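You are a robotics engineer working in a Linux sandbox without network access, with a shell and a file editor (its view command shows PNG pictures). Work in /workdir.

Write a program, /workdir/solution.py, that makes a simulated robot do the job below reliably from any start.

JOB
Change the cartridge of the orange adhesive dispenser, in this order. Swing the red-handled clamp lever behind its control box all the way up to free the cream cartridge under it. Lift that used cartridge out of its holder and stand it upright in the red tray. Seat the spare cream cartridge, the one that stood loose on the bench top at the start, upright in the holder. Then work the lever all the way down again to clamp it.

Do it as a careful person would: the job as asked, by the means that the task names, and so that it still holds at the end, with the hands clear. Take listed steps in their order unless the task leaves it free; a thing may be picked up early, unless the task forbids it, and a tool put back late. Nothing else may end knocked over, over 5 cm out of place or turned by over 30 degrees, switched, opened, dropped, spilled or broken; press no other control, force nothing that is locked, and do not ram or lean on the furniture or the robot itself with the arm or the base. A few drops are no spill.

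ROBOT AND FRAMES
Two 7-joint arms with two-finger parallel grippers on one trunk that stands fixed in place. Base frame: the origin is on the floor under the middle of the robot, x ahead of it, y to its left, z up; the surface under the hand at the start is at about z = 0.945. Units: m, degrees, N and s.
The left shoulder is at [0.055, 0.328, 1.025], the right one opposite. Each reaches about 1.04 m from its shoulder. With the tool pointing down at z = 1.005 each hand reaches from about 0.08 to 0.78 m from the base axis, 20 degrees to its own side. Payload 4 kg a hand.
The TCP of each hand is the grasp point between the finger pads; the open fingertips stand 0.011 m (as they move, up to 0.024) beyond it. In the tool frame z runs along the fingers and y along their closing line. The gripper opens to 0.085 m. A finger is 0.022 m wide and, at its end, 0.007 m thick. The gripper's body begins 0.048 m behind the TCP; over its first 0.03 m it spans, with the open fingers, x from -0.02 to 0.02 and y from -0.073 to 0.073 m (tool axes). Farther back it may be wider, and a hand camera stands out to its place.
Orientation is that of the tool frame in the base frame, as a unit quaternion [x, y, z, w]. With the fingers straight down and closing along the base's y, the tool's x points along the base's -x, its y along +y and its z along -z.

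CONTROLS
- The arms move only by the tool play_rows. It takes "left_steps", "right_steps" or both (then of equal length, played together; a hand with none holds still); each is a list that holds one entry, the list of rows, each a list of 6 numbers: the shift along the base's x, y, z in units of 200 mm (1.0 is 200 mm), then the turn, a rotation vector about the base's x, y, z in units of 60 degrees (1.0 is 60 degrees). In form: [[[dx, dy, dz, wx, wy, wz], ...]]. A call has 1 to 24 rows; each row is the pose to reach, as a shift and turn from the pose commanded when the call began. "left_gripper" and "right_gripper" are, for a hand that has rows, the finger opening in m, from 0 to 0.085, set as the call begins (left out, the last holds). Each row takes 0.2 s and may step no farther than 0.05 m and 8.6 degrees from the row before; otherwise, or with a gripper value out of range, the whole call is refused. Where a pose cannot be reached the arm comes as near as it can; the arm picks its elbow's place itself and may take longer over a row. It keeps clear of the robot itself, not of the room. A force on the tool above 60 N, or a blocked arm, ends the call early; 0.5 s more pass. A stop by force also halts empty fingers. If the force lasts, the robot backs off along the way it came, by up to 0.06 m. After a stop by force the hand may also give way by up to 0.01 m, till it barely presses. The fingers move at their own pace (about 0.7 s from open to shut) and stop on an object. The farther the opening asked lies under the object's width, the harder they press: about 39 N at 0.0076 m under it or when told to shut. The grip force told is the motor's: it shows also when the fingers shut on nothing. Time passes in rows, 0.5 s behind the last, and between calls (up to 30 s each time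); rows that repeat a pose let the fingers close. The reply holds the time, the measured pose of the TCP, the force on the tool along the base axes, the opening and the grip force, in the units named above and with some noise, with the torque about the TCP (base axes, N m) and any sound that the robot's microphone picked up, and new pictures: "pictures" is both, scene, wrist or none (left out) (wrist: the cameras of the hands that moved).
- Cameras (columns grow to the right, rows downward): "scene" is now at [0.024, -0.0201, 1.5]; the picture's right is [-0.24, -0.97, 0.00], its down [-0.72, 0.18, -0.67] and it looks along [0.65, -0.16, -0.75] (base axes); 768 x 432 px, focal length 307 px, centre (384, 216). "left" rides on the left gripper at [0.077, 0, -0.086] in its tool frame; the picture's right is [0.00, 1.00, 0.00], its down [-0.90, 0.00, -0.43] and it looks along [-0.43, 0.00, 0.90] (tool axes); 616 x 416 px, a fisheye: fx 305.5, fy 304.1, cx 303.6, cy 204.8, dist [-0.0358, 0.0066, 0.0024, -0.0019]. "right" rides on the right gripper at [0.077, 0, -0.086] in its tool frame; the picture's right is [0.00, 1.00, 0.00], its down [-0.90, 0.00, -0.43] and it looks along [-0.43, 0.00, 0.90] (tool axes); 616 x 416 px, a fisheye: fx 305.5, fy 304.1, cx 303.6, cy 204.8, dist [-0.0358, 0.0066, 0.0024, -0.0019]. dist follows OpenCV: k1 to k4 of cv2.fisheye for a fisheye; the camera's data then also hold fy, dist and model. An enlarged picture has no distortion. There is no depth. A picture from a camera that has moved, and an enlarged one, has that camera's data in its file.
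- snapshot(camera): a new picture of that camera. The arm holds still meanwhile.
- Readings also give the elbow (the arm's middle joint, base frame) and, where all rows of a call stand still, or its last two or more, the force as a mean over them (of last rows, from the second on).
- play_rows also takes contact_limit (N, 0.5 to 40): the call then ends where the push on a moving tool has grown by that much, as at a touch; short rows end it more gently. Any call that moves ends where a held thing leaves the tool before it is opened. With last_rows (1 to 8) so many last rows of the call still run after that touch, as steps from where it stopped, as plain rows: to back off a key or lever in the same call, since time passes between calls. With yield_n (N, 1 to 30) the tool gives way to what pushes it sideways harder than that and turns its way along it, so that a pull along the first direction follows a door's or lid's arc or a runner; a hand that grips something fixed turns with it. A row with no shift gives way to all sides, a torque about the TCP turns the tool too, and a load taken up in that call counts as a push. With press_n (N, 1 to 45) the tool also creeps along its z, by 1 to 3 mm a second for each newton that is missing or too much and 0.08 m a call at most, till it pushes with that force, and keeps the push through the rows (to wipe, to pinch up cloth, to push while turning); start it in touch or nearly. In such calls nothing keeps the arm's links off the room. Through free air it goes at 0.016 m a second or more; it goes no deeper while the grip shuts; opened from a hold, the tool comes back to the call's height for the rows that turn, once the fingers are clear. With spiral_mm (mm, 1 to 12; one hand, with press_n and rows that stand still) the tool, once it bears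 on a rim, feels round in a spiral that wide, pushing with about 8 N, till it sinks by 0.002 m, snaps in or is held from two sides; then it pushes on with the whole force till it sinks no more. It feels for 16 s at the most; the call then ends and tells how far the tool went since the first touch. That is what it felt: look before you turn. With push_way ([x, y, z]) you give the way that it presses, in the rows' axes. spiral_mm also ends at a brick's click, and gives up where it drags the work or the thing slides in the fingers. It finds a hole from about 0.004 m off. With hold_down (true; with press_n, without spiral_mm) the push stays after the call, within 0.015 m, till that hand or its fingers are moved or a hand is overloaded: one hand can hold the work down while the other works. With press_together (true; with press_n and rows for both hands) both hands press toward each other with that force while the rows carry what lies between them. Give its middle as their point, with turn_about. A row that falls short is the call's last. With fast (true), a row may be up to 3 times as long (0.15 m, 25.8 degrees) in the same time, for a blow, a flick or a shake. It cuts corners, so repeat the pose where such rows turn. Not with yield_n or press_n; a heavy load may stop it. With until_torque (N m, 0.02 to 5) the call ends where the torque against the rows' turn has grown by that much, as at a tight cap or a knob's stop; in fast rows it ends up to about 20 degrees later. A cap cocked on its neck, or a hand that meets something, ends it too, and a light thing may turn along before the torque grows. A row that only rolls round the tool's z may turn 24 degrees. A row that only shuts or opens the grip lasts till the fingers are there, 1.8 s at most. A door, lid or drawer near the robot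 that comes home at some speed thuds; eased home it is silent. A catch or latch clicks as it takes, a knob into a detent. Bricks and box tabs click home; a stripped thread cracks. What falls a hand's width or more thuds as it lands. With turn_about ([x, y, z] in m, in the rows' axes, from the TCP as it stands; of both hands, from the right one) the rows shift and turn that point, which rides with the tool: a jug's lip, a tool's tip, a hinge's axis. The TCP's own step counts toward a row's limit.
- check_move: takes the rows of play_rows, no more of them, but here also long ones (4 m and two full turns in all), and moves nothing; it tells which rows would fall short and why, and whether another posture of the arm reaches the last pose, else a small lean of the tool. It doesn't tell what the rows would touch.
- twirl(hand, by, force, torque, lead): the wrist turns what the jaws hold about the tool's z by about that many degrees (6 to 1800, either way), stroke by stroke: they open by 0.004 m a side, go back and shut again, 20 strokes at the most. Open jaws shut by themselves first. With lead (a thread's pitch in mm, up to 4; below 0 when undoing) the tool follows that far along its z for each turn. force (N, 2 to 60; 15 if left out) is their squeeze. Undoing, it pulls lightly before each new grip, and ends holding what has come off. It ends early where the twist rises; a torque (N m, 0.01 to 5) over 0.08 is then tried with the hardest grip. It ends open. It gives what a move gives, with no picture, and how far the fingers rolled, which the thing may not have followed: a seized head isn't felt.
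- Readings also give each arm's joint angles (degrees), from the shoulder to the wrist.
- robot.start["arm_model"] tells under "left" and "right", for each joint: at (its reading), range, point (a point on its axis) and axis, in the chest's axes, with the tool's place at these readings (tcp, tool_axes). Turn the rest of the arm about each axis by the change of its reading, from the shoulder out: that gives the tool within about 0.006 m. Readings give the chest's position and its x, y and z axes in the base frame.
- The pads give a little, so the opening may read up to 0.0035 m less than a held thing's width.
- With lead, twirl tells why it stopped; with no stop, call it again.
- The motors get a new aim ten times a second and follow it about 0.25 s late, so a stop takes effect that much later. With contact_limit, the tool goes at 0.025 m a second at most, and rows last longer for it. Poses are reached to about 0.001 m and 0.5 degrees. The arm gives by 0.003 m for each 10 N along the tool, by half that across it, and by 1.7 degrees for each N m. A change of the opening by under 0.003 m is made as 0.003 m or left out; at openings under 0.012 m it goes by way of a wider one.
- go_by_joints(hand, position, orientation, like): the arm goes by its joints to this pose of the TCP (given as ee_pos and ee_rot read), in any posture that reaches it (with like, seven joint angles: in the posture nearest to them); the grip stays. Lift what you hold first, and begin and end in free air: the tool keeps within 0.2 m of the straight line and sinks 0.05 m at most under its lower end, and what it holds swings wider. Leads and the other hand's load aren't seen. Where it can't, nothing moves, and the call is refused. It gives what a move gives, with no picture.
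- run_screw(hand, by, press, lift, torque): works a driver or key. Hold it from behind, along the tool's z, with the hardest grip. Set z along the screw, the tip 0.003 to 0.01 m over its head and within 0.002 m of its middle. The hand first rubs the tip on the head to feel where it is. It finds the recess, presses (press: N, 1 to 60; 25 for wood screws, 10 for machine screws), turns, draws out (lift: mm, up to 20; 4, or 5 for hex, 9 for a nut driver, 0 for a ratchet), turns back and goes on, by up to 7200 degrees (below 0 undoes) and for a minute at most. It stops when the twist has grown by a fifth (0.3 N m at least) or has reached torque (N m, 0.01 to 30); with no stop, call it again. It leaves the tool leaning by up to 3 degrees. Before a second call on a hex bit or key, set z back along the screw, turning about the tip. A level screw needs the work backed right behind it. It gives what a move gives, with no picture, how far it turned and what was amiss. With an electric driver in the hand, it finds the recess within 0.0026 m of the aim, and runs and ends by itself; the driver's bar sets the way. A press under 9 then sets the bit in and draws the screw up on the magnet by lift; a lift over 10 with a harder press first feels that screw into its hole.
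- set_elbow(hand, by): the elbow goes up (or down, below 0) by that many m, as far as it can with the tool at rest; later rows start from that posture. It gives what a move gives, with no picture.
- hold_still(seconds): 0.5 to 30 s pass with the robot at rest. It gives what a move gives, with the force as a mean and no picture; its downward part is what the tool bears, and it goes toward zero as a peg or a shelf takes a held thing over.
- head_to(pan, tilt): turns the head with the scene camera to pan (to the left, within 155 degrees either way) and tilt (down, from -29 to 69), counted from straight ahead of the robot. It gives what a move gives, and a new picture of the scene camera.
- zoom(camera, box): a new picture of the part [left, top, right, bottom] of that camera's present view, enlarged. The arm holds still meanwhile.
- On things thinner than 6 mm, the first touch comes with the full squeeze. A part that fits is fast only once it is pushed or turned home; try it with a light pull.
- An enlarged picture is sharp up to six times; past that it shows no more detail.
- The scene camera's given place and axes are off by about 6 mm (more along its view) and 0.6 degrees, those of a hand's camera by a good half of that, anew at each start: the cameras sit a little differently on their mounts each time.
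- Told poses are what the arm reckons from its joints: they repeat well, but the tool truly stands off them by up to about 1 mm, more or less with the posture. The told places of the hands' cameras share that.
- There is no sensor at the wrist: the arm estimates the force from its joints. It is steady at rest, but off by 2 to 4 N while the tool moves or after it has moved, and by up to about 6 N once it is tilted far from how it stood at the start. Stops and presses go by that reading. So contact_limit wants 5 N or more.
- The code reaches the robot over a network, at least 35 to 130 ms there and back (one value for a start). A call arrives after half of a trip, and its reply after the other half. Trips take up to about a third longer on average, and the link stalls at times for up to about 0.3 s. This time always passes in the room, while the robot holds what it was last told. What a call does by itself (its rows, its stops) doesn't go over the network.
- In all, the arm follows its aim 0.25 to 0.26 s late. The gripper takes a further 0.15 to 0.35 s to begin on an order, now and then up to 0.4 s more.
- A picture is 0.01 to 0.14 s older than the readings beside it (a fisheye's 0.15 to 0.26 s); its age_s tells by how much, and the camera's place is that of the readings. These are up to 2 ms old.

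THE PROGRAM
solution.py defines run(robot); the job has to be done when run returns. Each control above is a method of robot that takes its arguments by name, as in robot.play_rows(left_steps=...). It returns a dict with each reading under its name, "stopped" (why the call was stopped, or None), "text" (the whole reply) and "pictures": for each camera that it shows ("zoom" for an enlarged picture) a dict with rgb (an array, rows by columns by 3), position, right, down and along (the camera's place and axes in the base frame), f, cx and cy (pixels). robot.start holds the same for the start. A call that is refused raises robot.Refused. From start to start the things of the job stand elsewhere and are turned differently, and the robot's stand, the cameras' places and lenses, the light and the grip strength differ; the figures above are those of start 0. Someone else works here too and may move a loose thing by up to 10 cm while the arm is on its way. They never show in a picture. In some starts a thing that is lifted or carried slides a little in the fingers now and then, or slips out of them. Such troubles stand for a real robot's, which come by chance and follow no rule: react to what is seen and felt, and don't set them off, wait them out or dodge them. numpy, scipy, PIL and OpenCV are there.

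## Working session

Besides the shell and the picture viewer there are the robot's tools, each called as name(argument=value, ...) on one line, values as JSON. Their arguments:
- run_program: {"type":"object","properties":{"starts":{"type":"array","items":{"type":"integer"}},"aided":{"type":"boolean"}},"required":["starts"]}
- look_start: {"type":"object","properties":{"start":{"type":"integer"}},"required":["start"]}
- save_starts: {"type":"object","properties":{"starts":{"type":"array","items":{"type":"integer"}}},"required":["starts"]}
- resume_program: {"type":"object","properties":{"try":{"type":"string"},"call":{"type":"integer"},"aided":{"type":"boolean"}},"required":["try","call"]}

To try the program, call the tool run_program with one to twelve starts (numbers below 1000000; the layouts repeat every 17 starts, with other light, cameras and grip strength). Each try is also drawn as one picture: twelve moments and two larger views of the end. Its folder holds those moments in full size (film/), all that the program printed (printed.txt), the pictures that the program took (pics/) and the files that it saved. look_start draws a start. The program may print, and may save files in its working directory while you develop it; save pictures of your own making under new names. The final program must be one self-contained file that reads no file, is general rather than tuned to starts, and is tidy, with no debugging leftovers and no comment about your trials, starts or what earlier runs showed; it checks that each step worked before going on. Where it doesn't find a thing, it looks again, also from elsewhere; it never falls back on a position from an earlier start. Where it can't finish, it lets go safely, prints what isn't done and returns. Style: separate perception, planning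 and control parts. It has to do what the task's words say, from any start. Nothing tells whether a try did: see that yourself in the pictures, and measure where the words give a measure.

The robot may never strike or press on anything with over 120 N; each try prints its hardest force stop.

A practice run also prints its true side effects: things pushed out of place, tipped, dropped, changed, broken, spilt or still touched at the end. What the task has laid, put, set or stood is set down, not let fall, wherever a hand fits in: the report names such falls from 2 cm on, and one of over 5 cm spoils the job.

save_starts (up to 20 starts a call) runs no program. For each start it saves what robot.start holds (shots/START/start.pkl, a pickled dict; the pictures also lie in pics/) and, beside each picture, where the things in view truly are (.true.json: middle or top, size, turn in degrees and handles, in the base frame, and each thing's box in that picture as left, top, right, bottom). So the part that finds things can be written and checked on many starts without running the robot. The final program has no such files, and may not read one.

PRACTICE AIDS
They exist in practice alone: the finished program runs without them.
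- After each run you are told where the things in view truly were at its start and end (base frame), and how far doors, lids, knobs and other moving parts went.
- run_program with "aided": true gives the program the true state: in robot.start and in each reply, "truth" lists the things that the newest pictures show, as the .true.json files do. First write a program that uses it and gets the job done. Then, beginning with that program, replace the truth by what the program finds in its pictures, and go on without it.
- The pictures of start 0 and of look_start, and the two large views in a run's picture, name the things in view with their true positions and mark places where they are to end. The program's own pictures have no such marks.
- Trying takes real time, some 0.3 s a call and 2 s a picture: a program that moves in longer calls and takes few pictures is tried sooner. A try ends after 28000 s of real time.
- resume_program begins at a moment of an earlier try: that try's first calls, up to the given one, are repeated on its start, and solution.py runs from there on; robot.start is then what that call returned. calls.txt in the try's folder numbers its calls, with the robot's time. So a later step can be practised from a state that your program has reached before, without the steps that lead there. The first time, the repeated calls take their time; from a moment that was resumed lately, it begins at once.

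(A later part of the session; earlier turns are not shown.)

run_program(starts=[1001,1002,1003,1004,1005,1006,1007,1008,1009,1010,1011,1012])

```text
start 1001: the program ran to its end; ended at 204 s after 131 calls; force stops 0; side effects: none; picture: runs/025_start1001/film.png
truly, at the start (base frame, m): adhesive coupling lever middle [0.694, -0.033, 1.05], turned to 100.1 degrees (shut 0.0, open 103.0); adhesive cartridge middle [0.71, -0.02, 0.953], turned -90.0 degrees; hold tray top [0.372, 0.111, 0.864], turned -76.0 degrees; adhesive cartridge middle [0.433, -0.115, 0.932], turned 103.0 degrees; curing plate heat dial middle [0.359, -0.28, 0.902], turned to -0.0 degrees (shut 0.0, open 180.0); parts tray middle [0.372, 0.111, 0.88], turned -76.0 degrees; adhesive dispenser dose button middle [0.47, -0.075, 0.915], slid to -0.0 (shut 0.0, open 0.005); adhesive turntable middle [0.61, 0.17, 0.929], turned to 0.0 degrees (shut 0.0, open 360.0); filter end cap middle [0.395, -0.59, 0.867], turned 90.0 degrees; pleat pack middle [0.541, -0.591, 0.915], turned 90.0 degrees; adhesive dispenser power switch middle [0.469, 0.005, 0.908], turned to 90.0 degrees (shut 0.0, open 90.0); pleating machine crank middle [0.58, 0.715, 1.026], turned to 0.0 degrees (shut 0.0, open 360.0)
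truly, at the end (base frame, m): adhesive coupling lever middle [0.694, -0.033, 1.05], turned to 100.1 degrees (shut 0.0, open 103.0); adhesive cartridge middle [0.369, 0.111, 0.936], turned -76.0 degrees; hold tray top [0.372, 0.111, 0.864], turned -76.0 degrees; adhesive cartridge middle [0.711, -0.02, 0.952], turned 90.0 degrees; curing plate heat dial middle [0.359, -0.28, 0.902], turned to -0.0 degrees (shut 0.0, open 180.0); adhesive dispenser dose button middle [0.47, -0.075, 0.915], slid to -0.0 (shut 0.0, open 0.005); adhesive dispenser power switch middle [0.469, 0.005, 0.908], turned to 90.0 degrees (shut 0.0, open 90.0)
truly, parts that move: adhesive coupling lever turns from 0 (shut) to 103 (open) degrees: 100.1 at the start, -0 to 100.1 on the way, 100.1 at the end; curing plate heat dial turns from 0 (shut) to 180 (open) degrees: -0 at the start, -0 to -0 on the way, -0 at the end; adhesive dispenser dose button slides from 0 (shut) to 5 (open) mm: -0 at the start, -0 to -0 on the way, -0 at the end; adhesive turntable turns from 0 (shut) to 360 (open) degrees: 0 at the start, 0 to 0 on the way, 0 at the end; adhesive dispenser power switch turns from 0 (shut) to 90 (open) degrees: 90 at the start, 90 to 90 on the way, 90 at the end; pleating machine crank turns from 0 (shut) to 360 (open) degrees: 0 at the start, 0 to 0 on the way, 0 at the end
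The cartridge is changed and clamped.

start 1002: the program ran to its end; ended at 205 s after 135 calls; force stops 0; side effects: none; picture: runs/025_start1002/film.png
truly, at the start (base frame, m): adhesive coupling lever middle [0.644, -0.033, 1.05], turned to 100.1 degrees (shut 0.0, open 103.0); adhesive cartridge middle [0.66, -0.02, 0.953], turned -90.0 degrees; hold tray top [0.334, 0.322, 0.864], turned -131.0 degrees; adhesive cartridge middle [0.326, -0.078, 0.932], turned 166.0 degrees; adhesive holder top [0.66, -0.02, 0.88], turned -90.0 degrees; curing plate heat dial middle [0.309, -0.28, 0.902], turned to -0.0 degrees (shut 0.0, open 180.0); parts tray middle [0.334, 0.322, 0.88], turned -131.0 degrees; adhesive turntable middle [0.56, 0.17, 0.929], turned to 0.0 degrees (shut 0.0, open 360.0); adhesive dispenser dose button middle [0.42, -0.075, 0.915], slid to -0.0 (shut 0.0, open 0.005); pleat pack middle [0.491, -0.591, 0.915], turned 90.0 degrees; filter end cap middle [0.29, -0.562, 0.867], turned 90.0 degrees; adhesive dispenser power switch middle [0.419, 0.005, 0.908], turned to 90.0 degrees (shut 0.0, open 90.0); pleating machine crank middle [0.53, 0.715, 1.026], turned to 0.0 degrees (shut 0.0, open 360.0); filter end cap middle [0.29, -0.687, 0.867], turned 90.0 degrees
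truly, at the end (base frame, m): adhesive coupling lever middle [0.644, -0.033, 1.05], turned to 100.1 degrees (shut 0.0, open 103.0); adhesive cartridge middle [0.334, 0.323, 0.936], turned -71.0 degrees; hold tray top [0.334, 0.322, 0.864], turned -131.0 degrees; adhesive cartridge middle [0.661, -0.02, 0.952], turned 180.0 degrees; adhesive holder top [0.66, -0.02, 0.88], turned -90.0 degrees; curing plate heat dial middle [0.309, -0.28, 0.902], turned to -0.0 degrees (shut 0.0, open 180.0); adhesive dispenser dose button middle [0.42, -0.075, 0.915], slid to -0.0 (shut 0.0, open 0.005); adhesive dispenser power switch middle [0.419, 0.005, 0.908], turned to 90.0 degrees (shut 0.0, open 90.0)
truly, parts that move: adhesive coupling lever turns from 0 (shut) to 103 (open) degrees: 100.1 at the start, -0 to 100.1 on the way, 100.1 at the end; curing plate heat dial turns from 0 (shut) to 180 (open) degrees: -0 at the start, -0 to -0 on the way, -0 at the end; adhesive turntable turns from 0 (shut) to 360 (open) degrees: 0 at the start, 0 to 0 on the way, 0 at the end; adhesive dispenser dose button slides from 0 (shut) to 5 (open) mm: -0 at the start, -0 to -0 on the way, -0 at the end; adhesive dispenser power switch turns from 0 (shut) to 90 (open) degrees: 90 at the start, 90 to 90 on the way, 90 at the end; pleating machine crank turns from 0 (shut) to 360 (open) degrees: 0 at the start, 0 to 0 on the way, 0 at the end
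The cartridge is changed and clamped.

start 1003: the program ran to its end; ended at 254 s after 157 calls; force stops 0; side effects: none; picture: runs/025_start1003/film.png
truly, at the start (base frame, m): adhesive coupling lever middle [0.644, -0.133, 1.05], turned to 100.1 degrees (shut 0.0, open 103.0); adhesive cartridge middle [0.66, -0.12, 0.953], turned -90.0 degrees; hold tray top [0.264, 0.093, 0.864], turned -167.0 degrees; adhesive cartridge middle [0.363, -0.163, 0.932], turned 44.0 degrees; adhesive holder top [0.66, -0.12, 0.88], turned -90.0 degrees; curing plate heat dial middle [0.309, -0.38, 0.902], turned to -0.0 degrees (shut 0.0, open 180.0); adhesive dispenser dose button middle [0.42, -0.175, 0.915], slid to -0.0 (shut 0.0, open 0.005); adhesive dispenser power switch middle [0.419, -0.095, 0.908], turned to 90.0 degrees (shut 0.0, open 90.0); pleating machine crank middle [0.53, 0.615, 1.026], turned to 0.0 degrees (shut 0.0, open 360.0); parts tray middle [0.264, 0.093, 0.88], turned -167.0 degrees; adhesive turntable middle [0.56, 0.07, 0.929], turned to 0.0 degrees (shut 0.0, open 360.0); pleating roller middle [0.53, 0.63, 0.938], turned to 0.0 degrees (shut 0.0, open 360.0); pleating roller carriage middle [0.53, 0.63, 0.938], slid to -0.0 (shut 0.0, open 0.012); filter end cap middle [0.29, -0.649, 0.867], turned 90.0 degrees; pleat pack middle [0.491, -0.691, 0.915], turned 90.0 degrees
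truly, at the end (base frame, m): adhesive coupling lever middle [0.644, -0.133, 1.05], turned to 100.1 degrees (shut 0.0, open 103.0); adhesive cartridge middle [0.264, 0.093, 0.936], turned -67.0 degrees; hold tray top [0.264, 0.093, 0.864], turned -167.0 degrees; adhesive cartridge middle [0.66, -0.119, 0.952], turned 179.0 degrees; adhesive holder top [0.66, -0.12, 0.88], turned -90.0 degrees; adhesive dispenser dose button middle [0.42, -0.175, 0.915], slid to -0.0 (shut 0.0, open 0.005); adhesive dispenser power switch middle [0.419, -0.095, 0.908], turned to 90.0 degrees (shut 0.0, open 90.0); curing plate heat dial middle [0.309, -0.38, 0.902], turned to -0.0 degrees (shut 0.0, open 180.0)
truly, parts that move: adhesive coupling lever turns from 0 (shut) to 103 (open) degrees: 100.1 at the start, -0 to 100.1 on the way, 100.1 at the end; curing plate heat dial turns from 0 (shut) to 180 (open) degrees: -0 at the start, -0 to -0 on the way, -0 at the end; adhesive dispenser dose button slides from 0 (shut) to 5 (open) mm: -0 at the start, -0 to -0 on the way, -0 at the end; adhesive dispenser power switch turns from 0 (shut) to 90 (open) degrees: 90 at the start, 90 to 90 on the way, 90 at the end; pleating machine crank turns from 0 (shut) to 360 (open) degrees: 0 at the start, 0 to 0 on the way, 0 at the end; adhesive turntable turns from 0 (shut) to 360 (open) degrees: 0 at the start, 0 to 0 on the way, 0 at the end; pleating roller turns from 0 (shut) to 360 (open) degrees: 0 at the start, 0 to 0 on the way, 0 at the end; pleating roller carriage slides from 0 (shut) to 12 (open) mm: -0 at the start, -0 to -0 on the way, -0 at the end
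Setback: the spare cartridge has slid too far to be carried.
The cartridge is changed and clamped.

start 1004: the program ran to its end; ended at 202 s after 132 calls; force stops 0; side effects: none; picture: runs/025_start1004/film.png
truly, at the start (base frame, m): adhesive coupling lever middle [0.644, -0.083, 1.05], turned to 100.1 degrees (shut 0.0, open 103.0); adhesive cartridge middle [0.66, -0.07, 0.953], turned -90.0 degrees; hold tray top [0.376, 0.28, 0.864], turned 160.0 degrees; adhesive cartridge middle [0.215, -0.108, 0.932], turned 39.0 degrees; adhesive holder top [0.66, -0.07, 0.88], turned -90.0 degrees; curing plate heat dial middle [0.309, -0.33, 0.902], turned to -0.0 degrees (shut 0.0, open 180.0); parts tray middle [0.376, 0.28, 0.88], turned 160.0 degrees; adhesive dispenser dose button middle [0.42, -0.125, 0.915], slid to -0.0 (shut 0.0, open 0.005); adhesive turntable middle [0.56, 0.12, 0.929], turned to 0.0 degrees (shut 0.0, open 360.0); adhesive dispenser power switch middle [0.419, -0.045, 0.908], turned to 90.0 degrees (shut 0.0, open 90.0); pleating machine crank middle [0.53, 0.665, 1.026], turned to 0.0 degrees (shut 0.0, open 360.0); pleat pack middle [0.491, -0.641, 0.915], turned 90.0 degrees; pleating roller middle [0.53, 0.68, 0.938], turned to 0.0 degrees (shut 0.0, open 360.0); pleating roller carriage middle [0.53, 0.68, 0.938], slid to -0.0 (shut 0.0, open 0.012); filter end cap middle [0.238, -0.64, 0.867], turned 90.0 degrees
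truly, at the end (base frame, m): adhesive coupling lever middle [0.644, -0.083, 1.05], turned to 100.1 degrees (shut 0.0, open 103.0); adhesive cartridge middle [0.377, 0.28, 0.936], turned -70.0 degrees; hold tray top [0.376, 0.28, 0.864], turned 160.0 degrees; adhesive cartridge middle [0.66, -0.07, 0.952], turned 0.0 degrees; adhesive holder top [0.66, -0.07, 0.88], turned -90.0 degrees; adhesive dispenser dose button middle [0.42, -0.125, 0.915], slid to -0.0 (shut 0.0, open 0.005); curing plate heat dial middle [0.309, -0.33, 0.902], turned to -0.0 degrees (shut 0.0, open 180.0); adhesive dispenser power switch middle [0.419, -0.045, 0.908], turned to 90.0 degrees (shut 0.0, open 90.0)
truly, parts that move: adhesive coupling lever turns from 0 (shut) to 103 (open) degrees: 100.1 at the start, -0 to 100.1 on the way, 100.1 at the end; curing plate heat dial turns from 0 (shut) to 180 (open) degrees: -0 at the start, -0 to -0 on the way, -0 at the end; adhesive dispenser dose button slides from 0 (shut) to 5 (open) mm: -0 at the start, -0 to -0 on the way, -0 at the end; adhesive turntable turns from 0 (shut) to 360 (open) degrees: 0 at the start, 0 to 0 on the way, 0 at the end; adhesive dispenser power switch turns from 0 (shut) to 90 (open) degrees: 90 at the start, 90 to 90 on the way, 90 at the end; pleating machine crank turns from 0 (shut) to 360 (open) degrees: 0 at the start, 0 to 0 on the way, 0 at the end; pleating roller turns from 0 (shut) to 360 (open) degrees: 0 at the start, 0 to 0 on the way, 0 at the end; pleating roller carriage slides from 0 (shut) to 12 (open) mm: -0 at the start, -0 to -0 on the way, -0 at the end
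The cartridge is changed and clamped.

start 1005: the program ran to its end; ended at 207 s after 130 calls; force stops 0; side effects: none; picture: runs/025_start1005/film.png
truly, at the start (base frame, m): adhesive coupling lever middle [0.694, -0.083, 1.05], turned to 100.1 degrees (shut 0.0, open 103.0); adhesive cartridge middle [0.71, -0.07, 0.953], turned -90.0 degrees; hold tray top [0.319, 0.179, 0.864], turned -154.0 degrees; adhesive cartridge middle [0.414, -0.148, 0.932], turned -112.0 degrees; adhesive holder top [0.71, -0.07, 0.88], turned -90.0 degrees; curing plate heat dial middle [0.359, -0.33, 0.902], turned to -0.0 degrees (shut 0.0, open 180.0); parts tray middle [0.319, 0.179, 0.88], turned -154.0 degrees; adhesive dispenser dose button middle [0.47, -0.125, 0.915], slid to -0.0 (shut 0.0, open 0.005); adhesive dispenser power switch middle [0.469, -0.045, 0.908], turned to 90.0 degrees (shut 0.0, open 90.0); adhesive turntable middle [0.61, 0.12, 0.929], turned to 0.0 degrees (shut 0.0, open 360.0); pleating machine crank middle [0.58, 0.665, 1.026], turned to 0.0 degrees (shut 0.0, open 360.0); pleat pack middle [0.541, -0.641, 0.915], turned 90.0 degrees; filter end cap middle [0.288, -0.64, 0.867], turned 90.0 degrees; pleating roller middle [0.58, 0.68, 0.938], turned to 0.0 degrees (shut 0.0, open 360.0); pleating roller carriage middle [0.58, 0.68, 0.938], slid to -0.0 (shut 0.0, open 0.012)
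truly, at the end (base frame, m): adhesive coupling lever middle [0.694, -0.083, 1.05], turned to 100.1 degrees (shut 0.0, open 103.0); adhesive cartridge middle [0.32, 0.18, 0.936], turned -74.0 degrees; hold tray top [0.319, 0.179, 0.864], turned -154.0 degrees; adhesive cartridge middle [0.71, -0.07, 0.952], turned -90.0 degrees; adhesive holder top [0.71, -0.07, 0.88], turned -90.0 degrees; curing plate heat dial middle [0.359, -0.33, 0.902], turned to -0.0 degrees (shut 0.0, open 180.0); adhesive dispenser dose button middle [0.47, -0.125, 0.915], slid to -0.0 (shut 0.0, open 0.005); adhesive dispenser power switch middle [0.469, -0.045, 0.908], turned to 90.0 degrees (shut 0.0, open 90.0)
truly, parts that move: adhesive coupling lever turns from 0 (shut) to 103 (open) degrees: 100.1 at the start, -0 to 100.1 on the way, 100.1 at the end; curing plate heat dial turns from 0 (shut) to 180 (open) degrees: -0 at the start, -0 to -0 on the way, -0 at the end; adhesive dispenser dose button slides from 0 (shut) to 5 (open) mm: -0 at the start, -0 to -0 on the way, -0 at the end; adhesive dispenser power switch turns from 0 (shut) to 90 (open) degrees: 90 at the start, 90 to 90 on the way, 90 at the end; adhesive turntable turns from 0 (shut) to 360 (open) degrees: 0 at the start, 0 to 0 on the way, 0 at the end; pleating machine crank turns from 0 (shut) to 360 (open) degrees: 0 at the start, 0 to 0 on the way, 0 at the end; pleating roller turns from 0 (shut) to 360 (open) degrees: 0 at the start, 0 to 0 on the way, 0 at the end; pleating roller carriage slides from 0 (shut) to 12 (open) mm: -0 at the start, -0 to -0 on the way, -0 at the end
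The cartridge is changed and clamped.

start 1006: the program ran to its end; ended at 202 s after 131 calls; force stops 0; side effects: none; picture: runs/025_start1006/film.png
truly, at the start (base frame, m): adhesive coupling lever middle [0.644, -0.083, 1.05], turned to 100.1 degrees (shut 0.0, open 103.0); adhesive cartridge middle [0.66, -0.07, 0.953], turned -90.0 degrees; hold tray top [0.262, 0.067, 0.864], turned -134.0 degrees; adhesive cartridge middle [0.343, -0.167, 0.932], turned 173.0 degrees; adhesive holder top [0.66, -0.07, 0.88], turned -90.0 degrees; curing plate heat dial middle [0.309, -0.33, 0.902], turned to -0.0 degrees (shut 0.0, open 180.0); adhesive dispenser dose button middle [0.42, -0.125, 0.915], slid to -0.0 (shut 0.0, open 0.005); adhesive turntable middle [0.56, 0.12, 0.929], turned to 0.0 degrees (shut 0.0, open 360.0); adhesive dispenser power switch middle [0.419, -0.045, 0.908], turned to 90.0 degrees (shut 0.0, open 90.0); pleating machine crank middle [0.53, 0.665, 1.026], turned to 0.0 degrees (shut 0.0, open 360.0); filter end cap middle [0.29, -0.604, 0.867], turned 90.0 degrees; parts tray middle [0.262, 0.067, 0.88], turned -134.0 degrees; pleat pack middle [0.491, -0.641, 0.915], turned 90.0 degrees; pleating roller middle [0.53, 0.68, 0.938], turned to 0.0 degrees (shut 0.0, open 360.0); pleating roller carriage middle [0.53, 0.68, 0.938], slid to -0.0 (shut 0.0, open 0.012)
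truly, at the end (base frame, m): adhesive coupling lever middle [0.644, -0.083, 1.05], turned to 100.1 degrees (shut 0.0, open 103.0); adhesive cartridge middle [0.263, 0.068, 0.936], turned -74.0 degrees; hold tray top [0.262, 0.067, 0.864], turned -134.0 degrees; adhesive cartridge middle [0.66, -0.071, 0.952], turned -180.0 degrees; adhesive holder top [0.66, -0.07, 0.88], turned -90.0 degrees; adhesive dispenser dose button middle [0.42, -0.125, 0.915], slid to -0.0 (shut 0.0, open 0.005); curing plate heat dial middle [0.309, -0.33, 0.902], turned to -0.0 degrees (shut 0.0, open 180.0); adhesive dispenser power switch middle [0.419, -0.045, 0.908], turned to 90.0 degrees (shut 0.0, open 90.0)
truly, parts that move: adhesive coupling lever turns from 0 (shut) to 103 (open) degrees: 100.1 at the start, -0 to 100.1 on the way, 100.1 at the end; curing plate heat dial turns from 0 (shut) to 180 (open) degrees: -0 at the start, -0 to -0 on the way, -0 at the end; adhesive dispenser dose button slides from 0 (shut) to 5 (open) mm: -0 at the start, -0 to -0 on the way, -0 at the end; adhesive turntable turns from 0 (shut) to 360 (open) degrees: 0 at the start, 0 to 0 on the way, 0 at the end; adhesive dispenser power switch turns from 0 (shut) to 90 (open) degrees: 90 at the start, 90 to 90 on the way, 90 at the end; pleating machine crank turns from 0 (shut) to 360 (open) degrees: 0 at the start, 0 to 0 on the way, 0 at the end; pleating roller turns from 0 (shut) to 360 (open) degrees: 0 at the start, 0 to 0 on the way, 0 at the end; pleating roller carriage slides from 0 (shut) to 12 (open) mm: -0 at the start, -0 to -0 on the way, -0 at the end
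The cartridge is changed and clamped.

start 1007: the program ran to its end; ended at 205 s after 131 calls; force stops 0; side effects: none; picture: runs/025_start1007/film.png
truly, at the start (base frame, m): adhesive coupling lever middle [0.644, -0.183, 1.05], turned to 100.1 degrees (shut 0.0, open 103.0); adhesive cartridge middle [0.66, -0.17, 0.953], turned -90.0 degrees; hold tray top [0.338, 0.233, 0.864], turned -161.0 degrees; adhesive cartridge middle [0.238, -0.213, 0.932], turned -43.0 degrees; adhesive holder top [0.66, -0.17, 0.88], turned -90.0 degrees; adhesive dispenser dose button middle [0.42, -0.225, 0.915], slid to -0.0 (shut 0.0, open 0.005); curing plate heat dial middle [0.309, -0.43, 0.902], turned to -0.0 degrees (shut 0.0, open 180.0); parts tray middle [0.338, 0.233, 0.88], turned -161.0 degrees; adhesive dispenser power switch middle [0.419, -0.145, 0.908], turned to 90.0 degrees (shut 0.0, open 90.0); pleating machine crank middle [0.53, 0.565, 1.026], turned to 0.0 degrees (shut 0.0, open 360.0); pleating roller carriage middle [0.53, 0.58, 0.938], slid to -0.0 (shut 0.0, open 0.012); pleating roller middle [0.53, 0.58, 0.938], turned to 0.0 degrees (shut 0.0, open 360.0); adhesive turntable middle [0.56, 0.02, 0.929], turned to 0.0 degrees (shut 0.0, open 360.0); filter paper reel middle [0.74, 0.58, 1.15], turned to 0.0 degrees (shut 0.0, open 360.0)
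truly, at the end (base frame, m): adhesive coupling lever middle [0.644, -0.183, 1.05], turned to 100.1 degrees (shut 0.0, open 103.0); adhesive cartridge middle [0.339, 0.233, 0.936], turned -71.0 degrees; hold tray top [0.338, 0.233, 0.864], turned -161.0 degrees; adhesive cartridge middle [0.661, -0.17, 0.952], turned 0.0 degrees; adhesive holder top [0.66, -0.17, 0.88], turned -90.0 degrees; adhesive dispenser dose button middle [0.42, -0.225, 0.915], slid to -0.0 (shut 0.0, open 0.005); adhesive dispenser power switch middle [0.419, -0.145, 0.908], turned to 90.0 degrees (shut 0.0, open 90.0); curing plate heat dial middle [0.309, -0.43, 0.902], turned to -0.0 degrees (shut 0.0, open 180.0); adhesive turntable middle [0.56, 0.02, 0.929], turned to 0.0 degrees (shut 0.0, open 360.0)
truly, parts that move: adhesive coupling lever turns from 0 (shut) to 103 (open) degrees: 100.1 at the start, -0 to 100.1 on the way, 100.1 at the end; adhesive dispenser dose button slides from 0 (shut) to 5 (open) mm: -0 at the start, -0 to -0 on the way, -0 at the end; curing plate heat dial turns from 0 (shut) to 180 (open) degrees: -0 at the start, -0 to -0 on the way, -0 at the end; adhesive dispenser power switch turns from 0 (shut) to 90 (open) degrees: 90 at the start, 90 to 90 on the way, 90 at the end; pleating machine crank turns from 0 (shut) to 360 (open) degrees: 0 at the start, 0 to 0 on the way, 0 at the end; pleating roller carriage slides from 0 (shut) to 12 (open) mm: -0 at the start, -0 to -0 on the way, -0 at the end; pleating roller turns from 0 (shut) to 360 (open) degrees: 0 at the start, 0 to 0 on the way, 0 at the end; adhesive turntable turns from 0 (shut) to 360 (open) degrees: 0 at the start, 0 to 0 on the way, 0 at the end
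The cartridge is changed and clamped.

start 1008: the program ran to its end; ended at 296 s after 213 calls; force stops 0; side effects: none; picture: runs/025_start1008/film.png
truly, at the start (base frame, m): adhesive coupling lever middle [0.694, -0.033, 1.05], turned to 100.1 degrees (shut 0.0, open 103.0); adhesive cartridge middle [0.71, -0.02, 0.953], turned -90.0 degrees; hold tray top [0.34, 0.23, 0.864], turned -125.0 degrees; adhesive cartridge middle [0.335, -0.052, 0.932], turned -92.0 degrees; adhesive holder top [0.71, -0.02, 0.88], turned -90.0 degrees; curing plate heat dial middle [0.359, -0.28, 0.902], turned to -0.0 degrees (shut 0.0, open 180.0); parts tray middle [0.34, 0.23, 0.88], turned -125.0 degrees; adhesive dispenser dose button middle [0.47, -0.075, 0.915], slid to -0.0 (shut 0.0, open 0.005); adhesive turntable middle [0.61, 0.17, 0.929], turned to 0.0 degrees (shut 0.0, open 360.0); filter end cap middle [0.385, -0.59, 0.867], turned 90.0 degrees; pleat pack middle [0.541, -0.591, 0.915], turned 90.0 degrees; adhesive dispenser power switch middle [0.469, 0.005, 0.908], turned to 90.0 degrees (shut 0.0, open 90.0); pleating machine crank middle [0.58, 0.715, 1.026], turned to 0.0 degrees (shut 0.0, open 360.0)
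truly, at the end (base frame, m): adhesive coupling lever middle [0.694, -0.033, 1.05], turned to 100.1 degrees (shut 0.0, open 103.0); adhesive cartridge middle [0.34, 0.231, 0.936], turned -75.0 degrees; hold tray top [0.34, 0.23, 0.864], turned -125.0 degrees; adhesive cartridge middle [0.71, -0.02, 0.952], turned -90.0 degrees; adhesive holder top [0.71, -0.02, 0.88], turned -90.0 degrees; curing plate heat dial middle [0.359, -0.28, 0.902], turned to -0.0 degrees (shut 0.0, open 180.0); adhesive dispenser dose button middle [0.47, -0.075, 0.915], slid to -0.0 (shut 0.0, open 0.005); adhesive dispenser power switch middle [0.469, 0.005, 0.908], turned to 90.0 degrees (shut 0.0, open 90.0)
truly, parts that move: adhesive coupling lever turns from 0 (shut) to 103 (open) degrees: 100.1 at the start, -0 to 100.1 on the way, 100.1 at the end; curing plate heat dial turns from 0 (shut) to 180 (open) degrees: -0 at the start, -0 to -0 on the way, -0 at the end; adhesive dispenser dose button slides from 0 (shut) to 5 (open) mm: -0 at the start, -0 to -0 on the way, -0 at the end; adhesive turntable turns from 0 (shut) to 360 (open) degrees: 0 at the start, 0 to 0 on the way, 0 at the end; adhesive dispenser power switch turns from 0 (shut) to 90 (open) degrees: 90 at the start, 90 to 90 on the way, 90 at the end; pleating machine crank turns from 0 (shut) to 360 (open) degrees: 0 at the start, 0 to 0 on the way, 0 at the end
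Setback: the cartridge slipped out of the fingers.
Setback: the cartridge slipped out of the fingers.
The cartridge is changed and clamped.

start 1009: the program ran to its end; ended at 209 s after 134 calls; force stops 0; side effects: none; picture: runs/025_start1009/film.png
truly, at the start (base frame, m): adhesive coupling lever middle [0.644, -0.083, 1.05], turned to 100.1 degrees (shut 0.0, open 103.0); adhesive cartridge middle [0.66, -0.07, 0.953], turned -90.0 degrees; hold tray top [0.33, 0.213, 0.864], turned 52.0 degrees; adhesive cartridge middle [0.284, -0.099, 0.932], turned 45.0 degrees; adhesive holder top [0.66, -0.07, 0.88], turned -90.0 degrees; curing plate heat dial middle [0.309, -0.33, 0.902], turned to -0.0 degrees (shut 0.0, open 180.0); parts tray middle [0.33, 0.213, 0.88], turned 52.0 degrees; adhesive dispenser dose button middle [0.42, -0.125, 0.915], slid to -0.0 (shut 0.0, open 0.005); adhesive turntable middle [0.56, 0.12, 0.929], turned to 0.0 degrees (shut 0.0, open 360.0); adhesive dispenser power switch middle [0.419, -0.045, 0.908], turned to 90.0 degrees (shut 0.0, open 90.0); pleating machine crank middle [0.53, 0.665, 1.026], turned to 0.0 degrees (shut 0.0, open 360.0); pleat pack middle [0.491, -0.641, 0.915], turned 90.0 degrees; filter end cap middle [0.321, -0.64, 0.867], turned 90.0 degrees; pleating roller middle [0.53, 0.68, 0.938], turned to 0.0 degrees (shut 0.0, open 360.0); pleating roller carriage middle [0.53, 0.68, 0.938], slid to -0.0 (shut 0.0, open 0.012)
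truly, at the end (base frame, m): adhesive coupling lever middle [0.644, -0.083, 1.05], turned to 100.1 degrees (shut 0.0, open 103.0); adhesive cartridge middle [0.33, 0.214, 0.936], turned -68.0 degrees; hold tray top [0.33, 0.213, 0.864], turned 52.0 degrees; adhesive cartridge middle [0.66, -0.071, 0.952], turned 0.0 degrees; adhesive holder top [0.66, -0.07, 0.88], turned -90.0 degrees; adhesive dispenser dose button middle [0.42, -0.125, 0.915], slid to -0.0 (shut 0.0, open 0.005); curing plate heat dial middle [0.309, -0.33, 0.902], turned to -0.0 degrees (shut 0.0, open 180.0); adhesive dispenser power switch middle [0.419, -0.045, 0.908], turned to 90.0 degrees (shut 0.0, open 90.0)
truly, parts that move: adhesive coupling lever turns from 0 (shut) to 103 (open) degrees: 100.1 at the start, -0 to 100.1 on the way, 100.1 at the end; curing plate heat dial turns from 0 (shut) to 180 (open) degrees: -0 at the start, -0 to -0 on the way, -0 at the end; adhesive dispenser dose button slides from 0 (shut) to 5 (open) mm: -0 at the start, -0 to -0 on the way, -0 at the end; adhesive turntable turns from 0 (shut) to 360 (open) degrees: 0 at the start, 0 to 0 on the way, 0 at the end; adhesive dispenser power switch turns from 0 (shut) to 90 (open) degrees: 90 at the start, 90 to 90 on the way, 90 at the end; pleating machine crank turns from 0 (shut) to 360 (open) degrees: 0 at the start, 0 to 0 on the way, 0 at the end; pleating roller turns from 0 (shut) to 360 (open) degrees: 0 at the start, 0 to 0 on the way, 0 at the end; pleating roller carriage slides from 0 (shut) to 12 (open) mm: -0 at the start, -0 to -0 on the way, -0 at the end
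The cartridge is changed and clamped.

start 1010: the program ran to its end; ended at 188 s after 131 calls; force stops 0; side effects: none; picture: runs/025_start1010/film.png
truly, at the start (base frame, m): adhesive coupling lever middle [0.644, -0.033, 1.05], turned to 100.1 degrees (shut 0.0, open 103.0); adhesive cartridge middle [0.66, -0.02, 0.953], turned -90.0 degrees; hold tray top [0.25, 0.098, 0.864], turned -104.0 degrees; adhesive cartridge middle [0.374, -0.096, 0.932], turned -24.0 degrees; adhesive holder top [0.66, -0.02, 0.88], turned -90.0 degrees; curing plate heat dial middle [0.309, -0.28, 0.902], turned to -0.0 degrees (shut 0.0, open 180.0); adhesive turntable middle [0.56, 0.17, 0.929], turned to 0.0 degrees (shut 0.0, open 360.0); adhesive dispenser dose button middle [0.42, -0.075, 0.915], slid to -0.0 (shut 0.0, open 0.005); filter end cap middle [0.29, -0.545, 0.867], turned 90.0 degrees; pleat pack middle [0.491, -0.591, 0.915], turned 90.0 degrees; parts tray middle [0.25, 0.098, 0.88], turned -104.0 degrees; adhesive dispenser power switch middle [0.419, 0.005, 0.908], turned to 90.0 degrees (shut 0.0, open 90.0); pleating machine crank middle [0.53, 0.715, 1.026], turned to 0.0 degrees (shut 0.0, open 360.0); filter end cap middle [0.29, -0.67, 0.867], turned 90.0 degrees
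truly, at the end (base frame, m): adhesive coupling lever middle [0.644, -0.033, 1.05], turned to 100.1 degrees (shut 0.0, open 103.0); adhesive cartridge middle [0.25, 0.099, 0.936], turned -64.0 degrees; hold tray top [0.25, 0.098, 0.864], turned -104.0 degrees; adhesive cartridge middle [0.66, -0.021, 0.952], turned 0.0 degrees; adhesive holder top [0.66, -0.02, 0.88], turned -90.0 degrees; curing plate heat dial middle [0.309, -0.28, 0.902], turned to -0.0 degrees (shut 0.0, open 180.0); adhesive dispenser dose button middle [0.42, -0.075, 0.915], slid to -0.0 (shut 0.0, open 0.005); adhesive dispenser power switch middle [0.419, 0.005, 0.908], turned to 90.0 degrees (shut 0.0, open 90.0)
truly, parts that move: adhesive coupling lever turns from 0 (shut) to 103 (open) degrees: 100.1 at the start, -0 to 100.1 on the way, 100.1 at the end; curing plate heat dial turns from 0 (shut) to 180 (open) degrees: -0 at the start, -0 to -0 on the way, -0 at the end; adhesive turntable turns from 0 (shut) to 360 (open) degrees: 0 at the start, 0 to 0 on the way, 0 at the end; adhesive dispenser dose button slides from 0 (shut) to 5 (open) mm: -0 at the start, -0 to -0 on the way, -0 at the end; adhesive dispenser power switch turns from 0 (shut) to 90 (open) degrees: 90 at the start, 90 to 90 on the way, 90 at the end; pleating machine crank turns from 0 (shut) to 360 (open) degrees: 0 at the start, 0 to 0 on the way, 0 at the end
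The cartridge is changed and clamped.

start 1011: the program ran to its end; ended at 219 s after 132 calls; force stops 0; side effects: none; picture: runs/025_start1011/film.png
truly, at the start (base frame, m): adhesive coupling lever middle [0.644, -0.083, 1.05], turned to 100.1 degrees (shut 0.0, open 103.0); adhesive cartridge middle [0.66, -0.07, 0.953], turned -90.0 degrees; hold tray top [0.364, 0.308, 0.864], turned -66.0 degrees; adhesive cartridge middle [0.22, -0.107, 0.932], turned 177.0 degrees; adhesive holder top [0.66, -0.07, 0.88], turned -90.0 degrees; curing plate heat dial middle [0.309, -0.33, 0.902], turned to -0.0 degrees (shut 0.0, open 180.0); parts tray middle [0.364, 0.308, 0.88], turned -66.0 degrees; adhesive dispenser dose button middle [0.42, -0.125, 0.915], slid to -0.0 (shut 0.0, open 0.005); adhesive turntable middle [0.56, 0.12, 0.929], turned to 0.0 degrees (shut 0.0, open 360.0); adhesive dispenser power switch middle [0.419, -0.045, 0.908], turned to 90.0 degrees (shut 0.0, open 90.0); pleating machine crank middle [0.53, 0.665, 1.026], turned to 0.0 degrees (shut 0.0, open 360.0); filter end cap middle [0.29, -0.6, 0.867], turned 90.0 degrees; pleat pack middle [0.491, -0.641, 0.915], turned 90.0 degrees; pleating roller middle [0.53, 0.68, 0.938], turned to 0.0 degrees (shut 0.0, open 360.0); pleating roller carriage middle [0.53, 0.68, 0.938], slid to -0.0 (shut 0.0, open 0.012)
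truly, at the end (base frame, m): adhesive coupling lever middle [0.644, -0.083, 1.05], turned to 100.1 degrees (shut 0.0, open 103.0); adhesive cartridge middle [0.366, 0.308, 0.936], turned -66.0 degrees; hold tray top [0.364, 0.308, 0.864], turned -66.0 degrees; adhesive cartridge middle [0.661, -0.07, 0.952], turned -180.0 degrees; adhesive holder top [0.66, -0.07, 0.88], turned -90.0 degrees; adhesive dispenser dose button middle [0.42, -0.125, 0.915], slid to -0.0 (shut 0.0, open 0.005); curing plate heat dial middle [0.309, -0.33, 0.902], turned to -0.0 degrees (shut 0.0, open 180.0); adhesive dispenser power switch middle [0.419, -0.045, 0.908], turned to 90.0 degrees (shut 0.0, open 90.0)
truly, parts that move: adhesive coupling lever turns from 0 (shut) to 103 (open) degrees: 100.1 at the start, -0 to 100.1 on the way, 100.1 at the end; curing plate heat dial turns from 0 (shut) to 180 (open) degrees: -0 at the start, -0 to -0 on the way, -0 at the end; adhesive dispenser dose button slides from 0 (shut) to 5 (open) mm: -0 at the start, -0 to -0 on the way, -0 at the end; adhesive turntable turns from 0 (shut) to 360 (open) degrees: 0 at the start, 0 to 0 on the way, 0 at the end; adhesive dispenser power switch turns from 0 (shut) to 90 (open) degrees: 90 at the start, 90 to 90 on the way, 90 at the end; pleating machine crank turns from 0 (shut) to 360 (open) degrees: 0 at the start, 0 to 0 on the way, 0 at the end; pleating roller turns from 0 (shut) to 360 (open) degrees: 0 at the start, 0 to 0 on the way, 0 at the end; pleating roller carriage slides from 0 (shut) to 12 (open) mm: -0 at the start, -0 to -0 on the way, -0 at the end
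The cartridge is changed and clamped.

start 1012: the program ran to its end; ended at 188 s after 131 calls; force stops 0; side effects: none; picture: runs/025_start1012/film.png
truly, at the start (base frame, m): adhesive coupling lever middle [0.694, -0.033, 1.05], turned to 100.1 degrees (shut 0.0, open 103.0); adhesive cartridge middle [0.71, -0.02, 0.953], turned -90.0 degrees; hold tray top [0.366, 0.206, 0.864], turned 42.0 degrees; adhesive cartridge middle [0.322, -0.067, 0.932], turned -81.0 degrees; curing plate heat dial middle [0.359, -0.28, 0.902], turned to -0.0 degrees (shut 0.0, open 180.0); parts tray middle [0.366, 0.206, 0.88], turned 42.0 degrees; adhesive dispenser dose button middle [0.47, -0.075, 0.915], slid to -0.0 (shut 0.0, open 0.005); adhesive turntable middle [0.61, 0.17, 0.929], turned to 0.0 degrees (shut 0.0, open 360.0); pleat pack middle [0.541, -0.591, 0.915], turned 90.0 degrees; filter end cap middle [0.304, -0.59, 0.867], turned 90.0 degrees; adhesive dispenser power switch middle [0.469, 0.005, 0.908], turned to 90.0 degrees (shut 0.0, open 90.0); pleating machine crank middle [0.58, 0.715, 1.026], turned to 0.0 degrees (shut 0.0, open 360.0)
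truly, at the end (base frame, m): adhesive coupling lever middle [0.694, -0.033, 1.05], turned to 100.1 degrees (shut 0.0, open 103.0); adhesive cartridge middle [0.367, 0.207, 0.936], turned -68.0 degrees; hold tray top [0.366, 0.206, 0.864], turned 42.0 degrees; adhesive cartridge middle [0.711, -0.02, 0.952], turned -90.0 degrees; curing plate heat dial middle [0.359, -0.28, 0.902], turned to -0.0 degrees (shut 0.0, open 180.0); adhesive dispenser dose button middle [0.47, -0.075, 0.915], slid to -0.0 (shut 0.0, open 0.005); adhesive dispenser power switch middle [0.469, 0.005, 0.908], turned to 90.0 degrees (shut 0.0, open 90.0)
truly, parts that move: adhesive coupling lever turns from 0 (shut) to 103 (open) degrees: 100.1 at the start, -0 to 100.1 on the way, 100.1 at the end; curing plate heat dial turns from 0 (shut) to 180 (open) degrees: -0 at the start, -0 to -0 on the way, -0 at the end; adhesive dispenser dose button slides from 0 (shut) to 5 (open) mm: -0 at the start, -0 to -0 on the way, -0 at the end; adhesive turntable turns from 0 (shut) to 360 (open) degrees: 0 at the start, 0 to 0 on the way, 0 at the end; adhesive dispenser power switch turns from 0 (shut) to 90 (open) degrees: 90 at the start, 90 to 90 on the way, 90 at the end; pleating machine crank turns from 0 (shut) to 360 (open) degrees: 0 at the start, 0 to 0 on the way, 0 at the end
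The cartridge is changed and clamped.
```

View /workdir/runs/025_start1008/film.png

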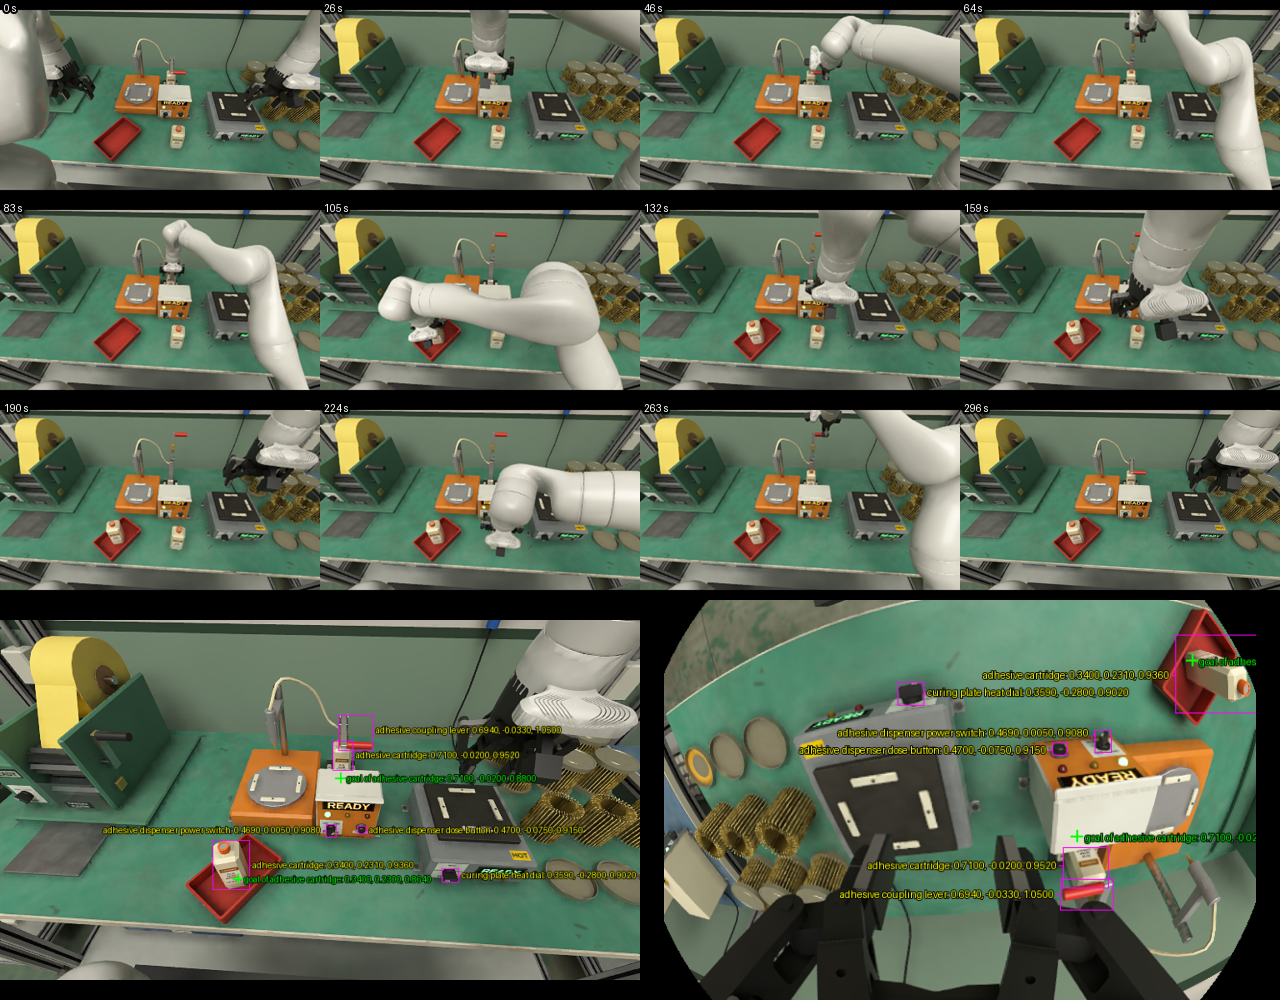

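```bash
cd /workdir; md5sum solution.py runs/025_start1008/solution.py
```

```text
eb201b808b13044f9b5faabe2325d7ca  solution.py
eb201b808b13044f9b5faabe2325d7ca  runs/025_start1008/solution.py
```

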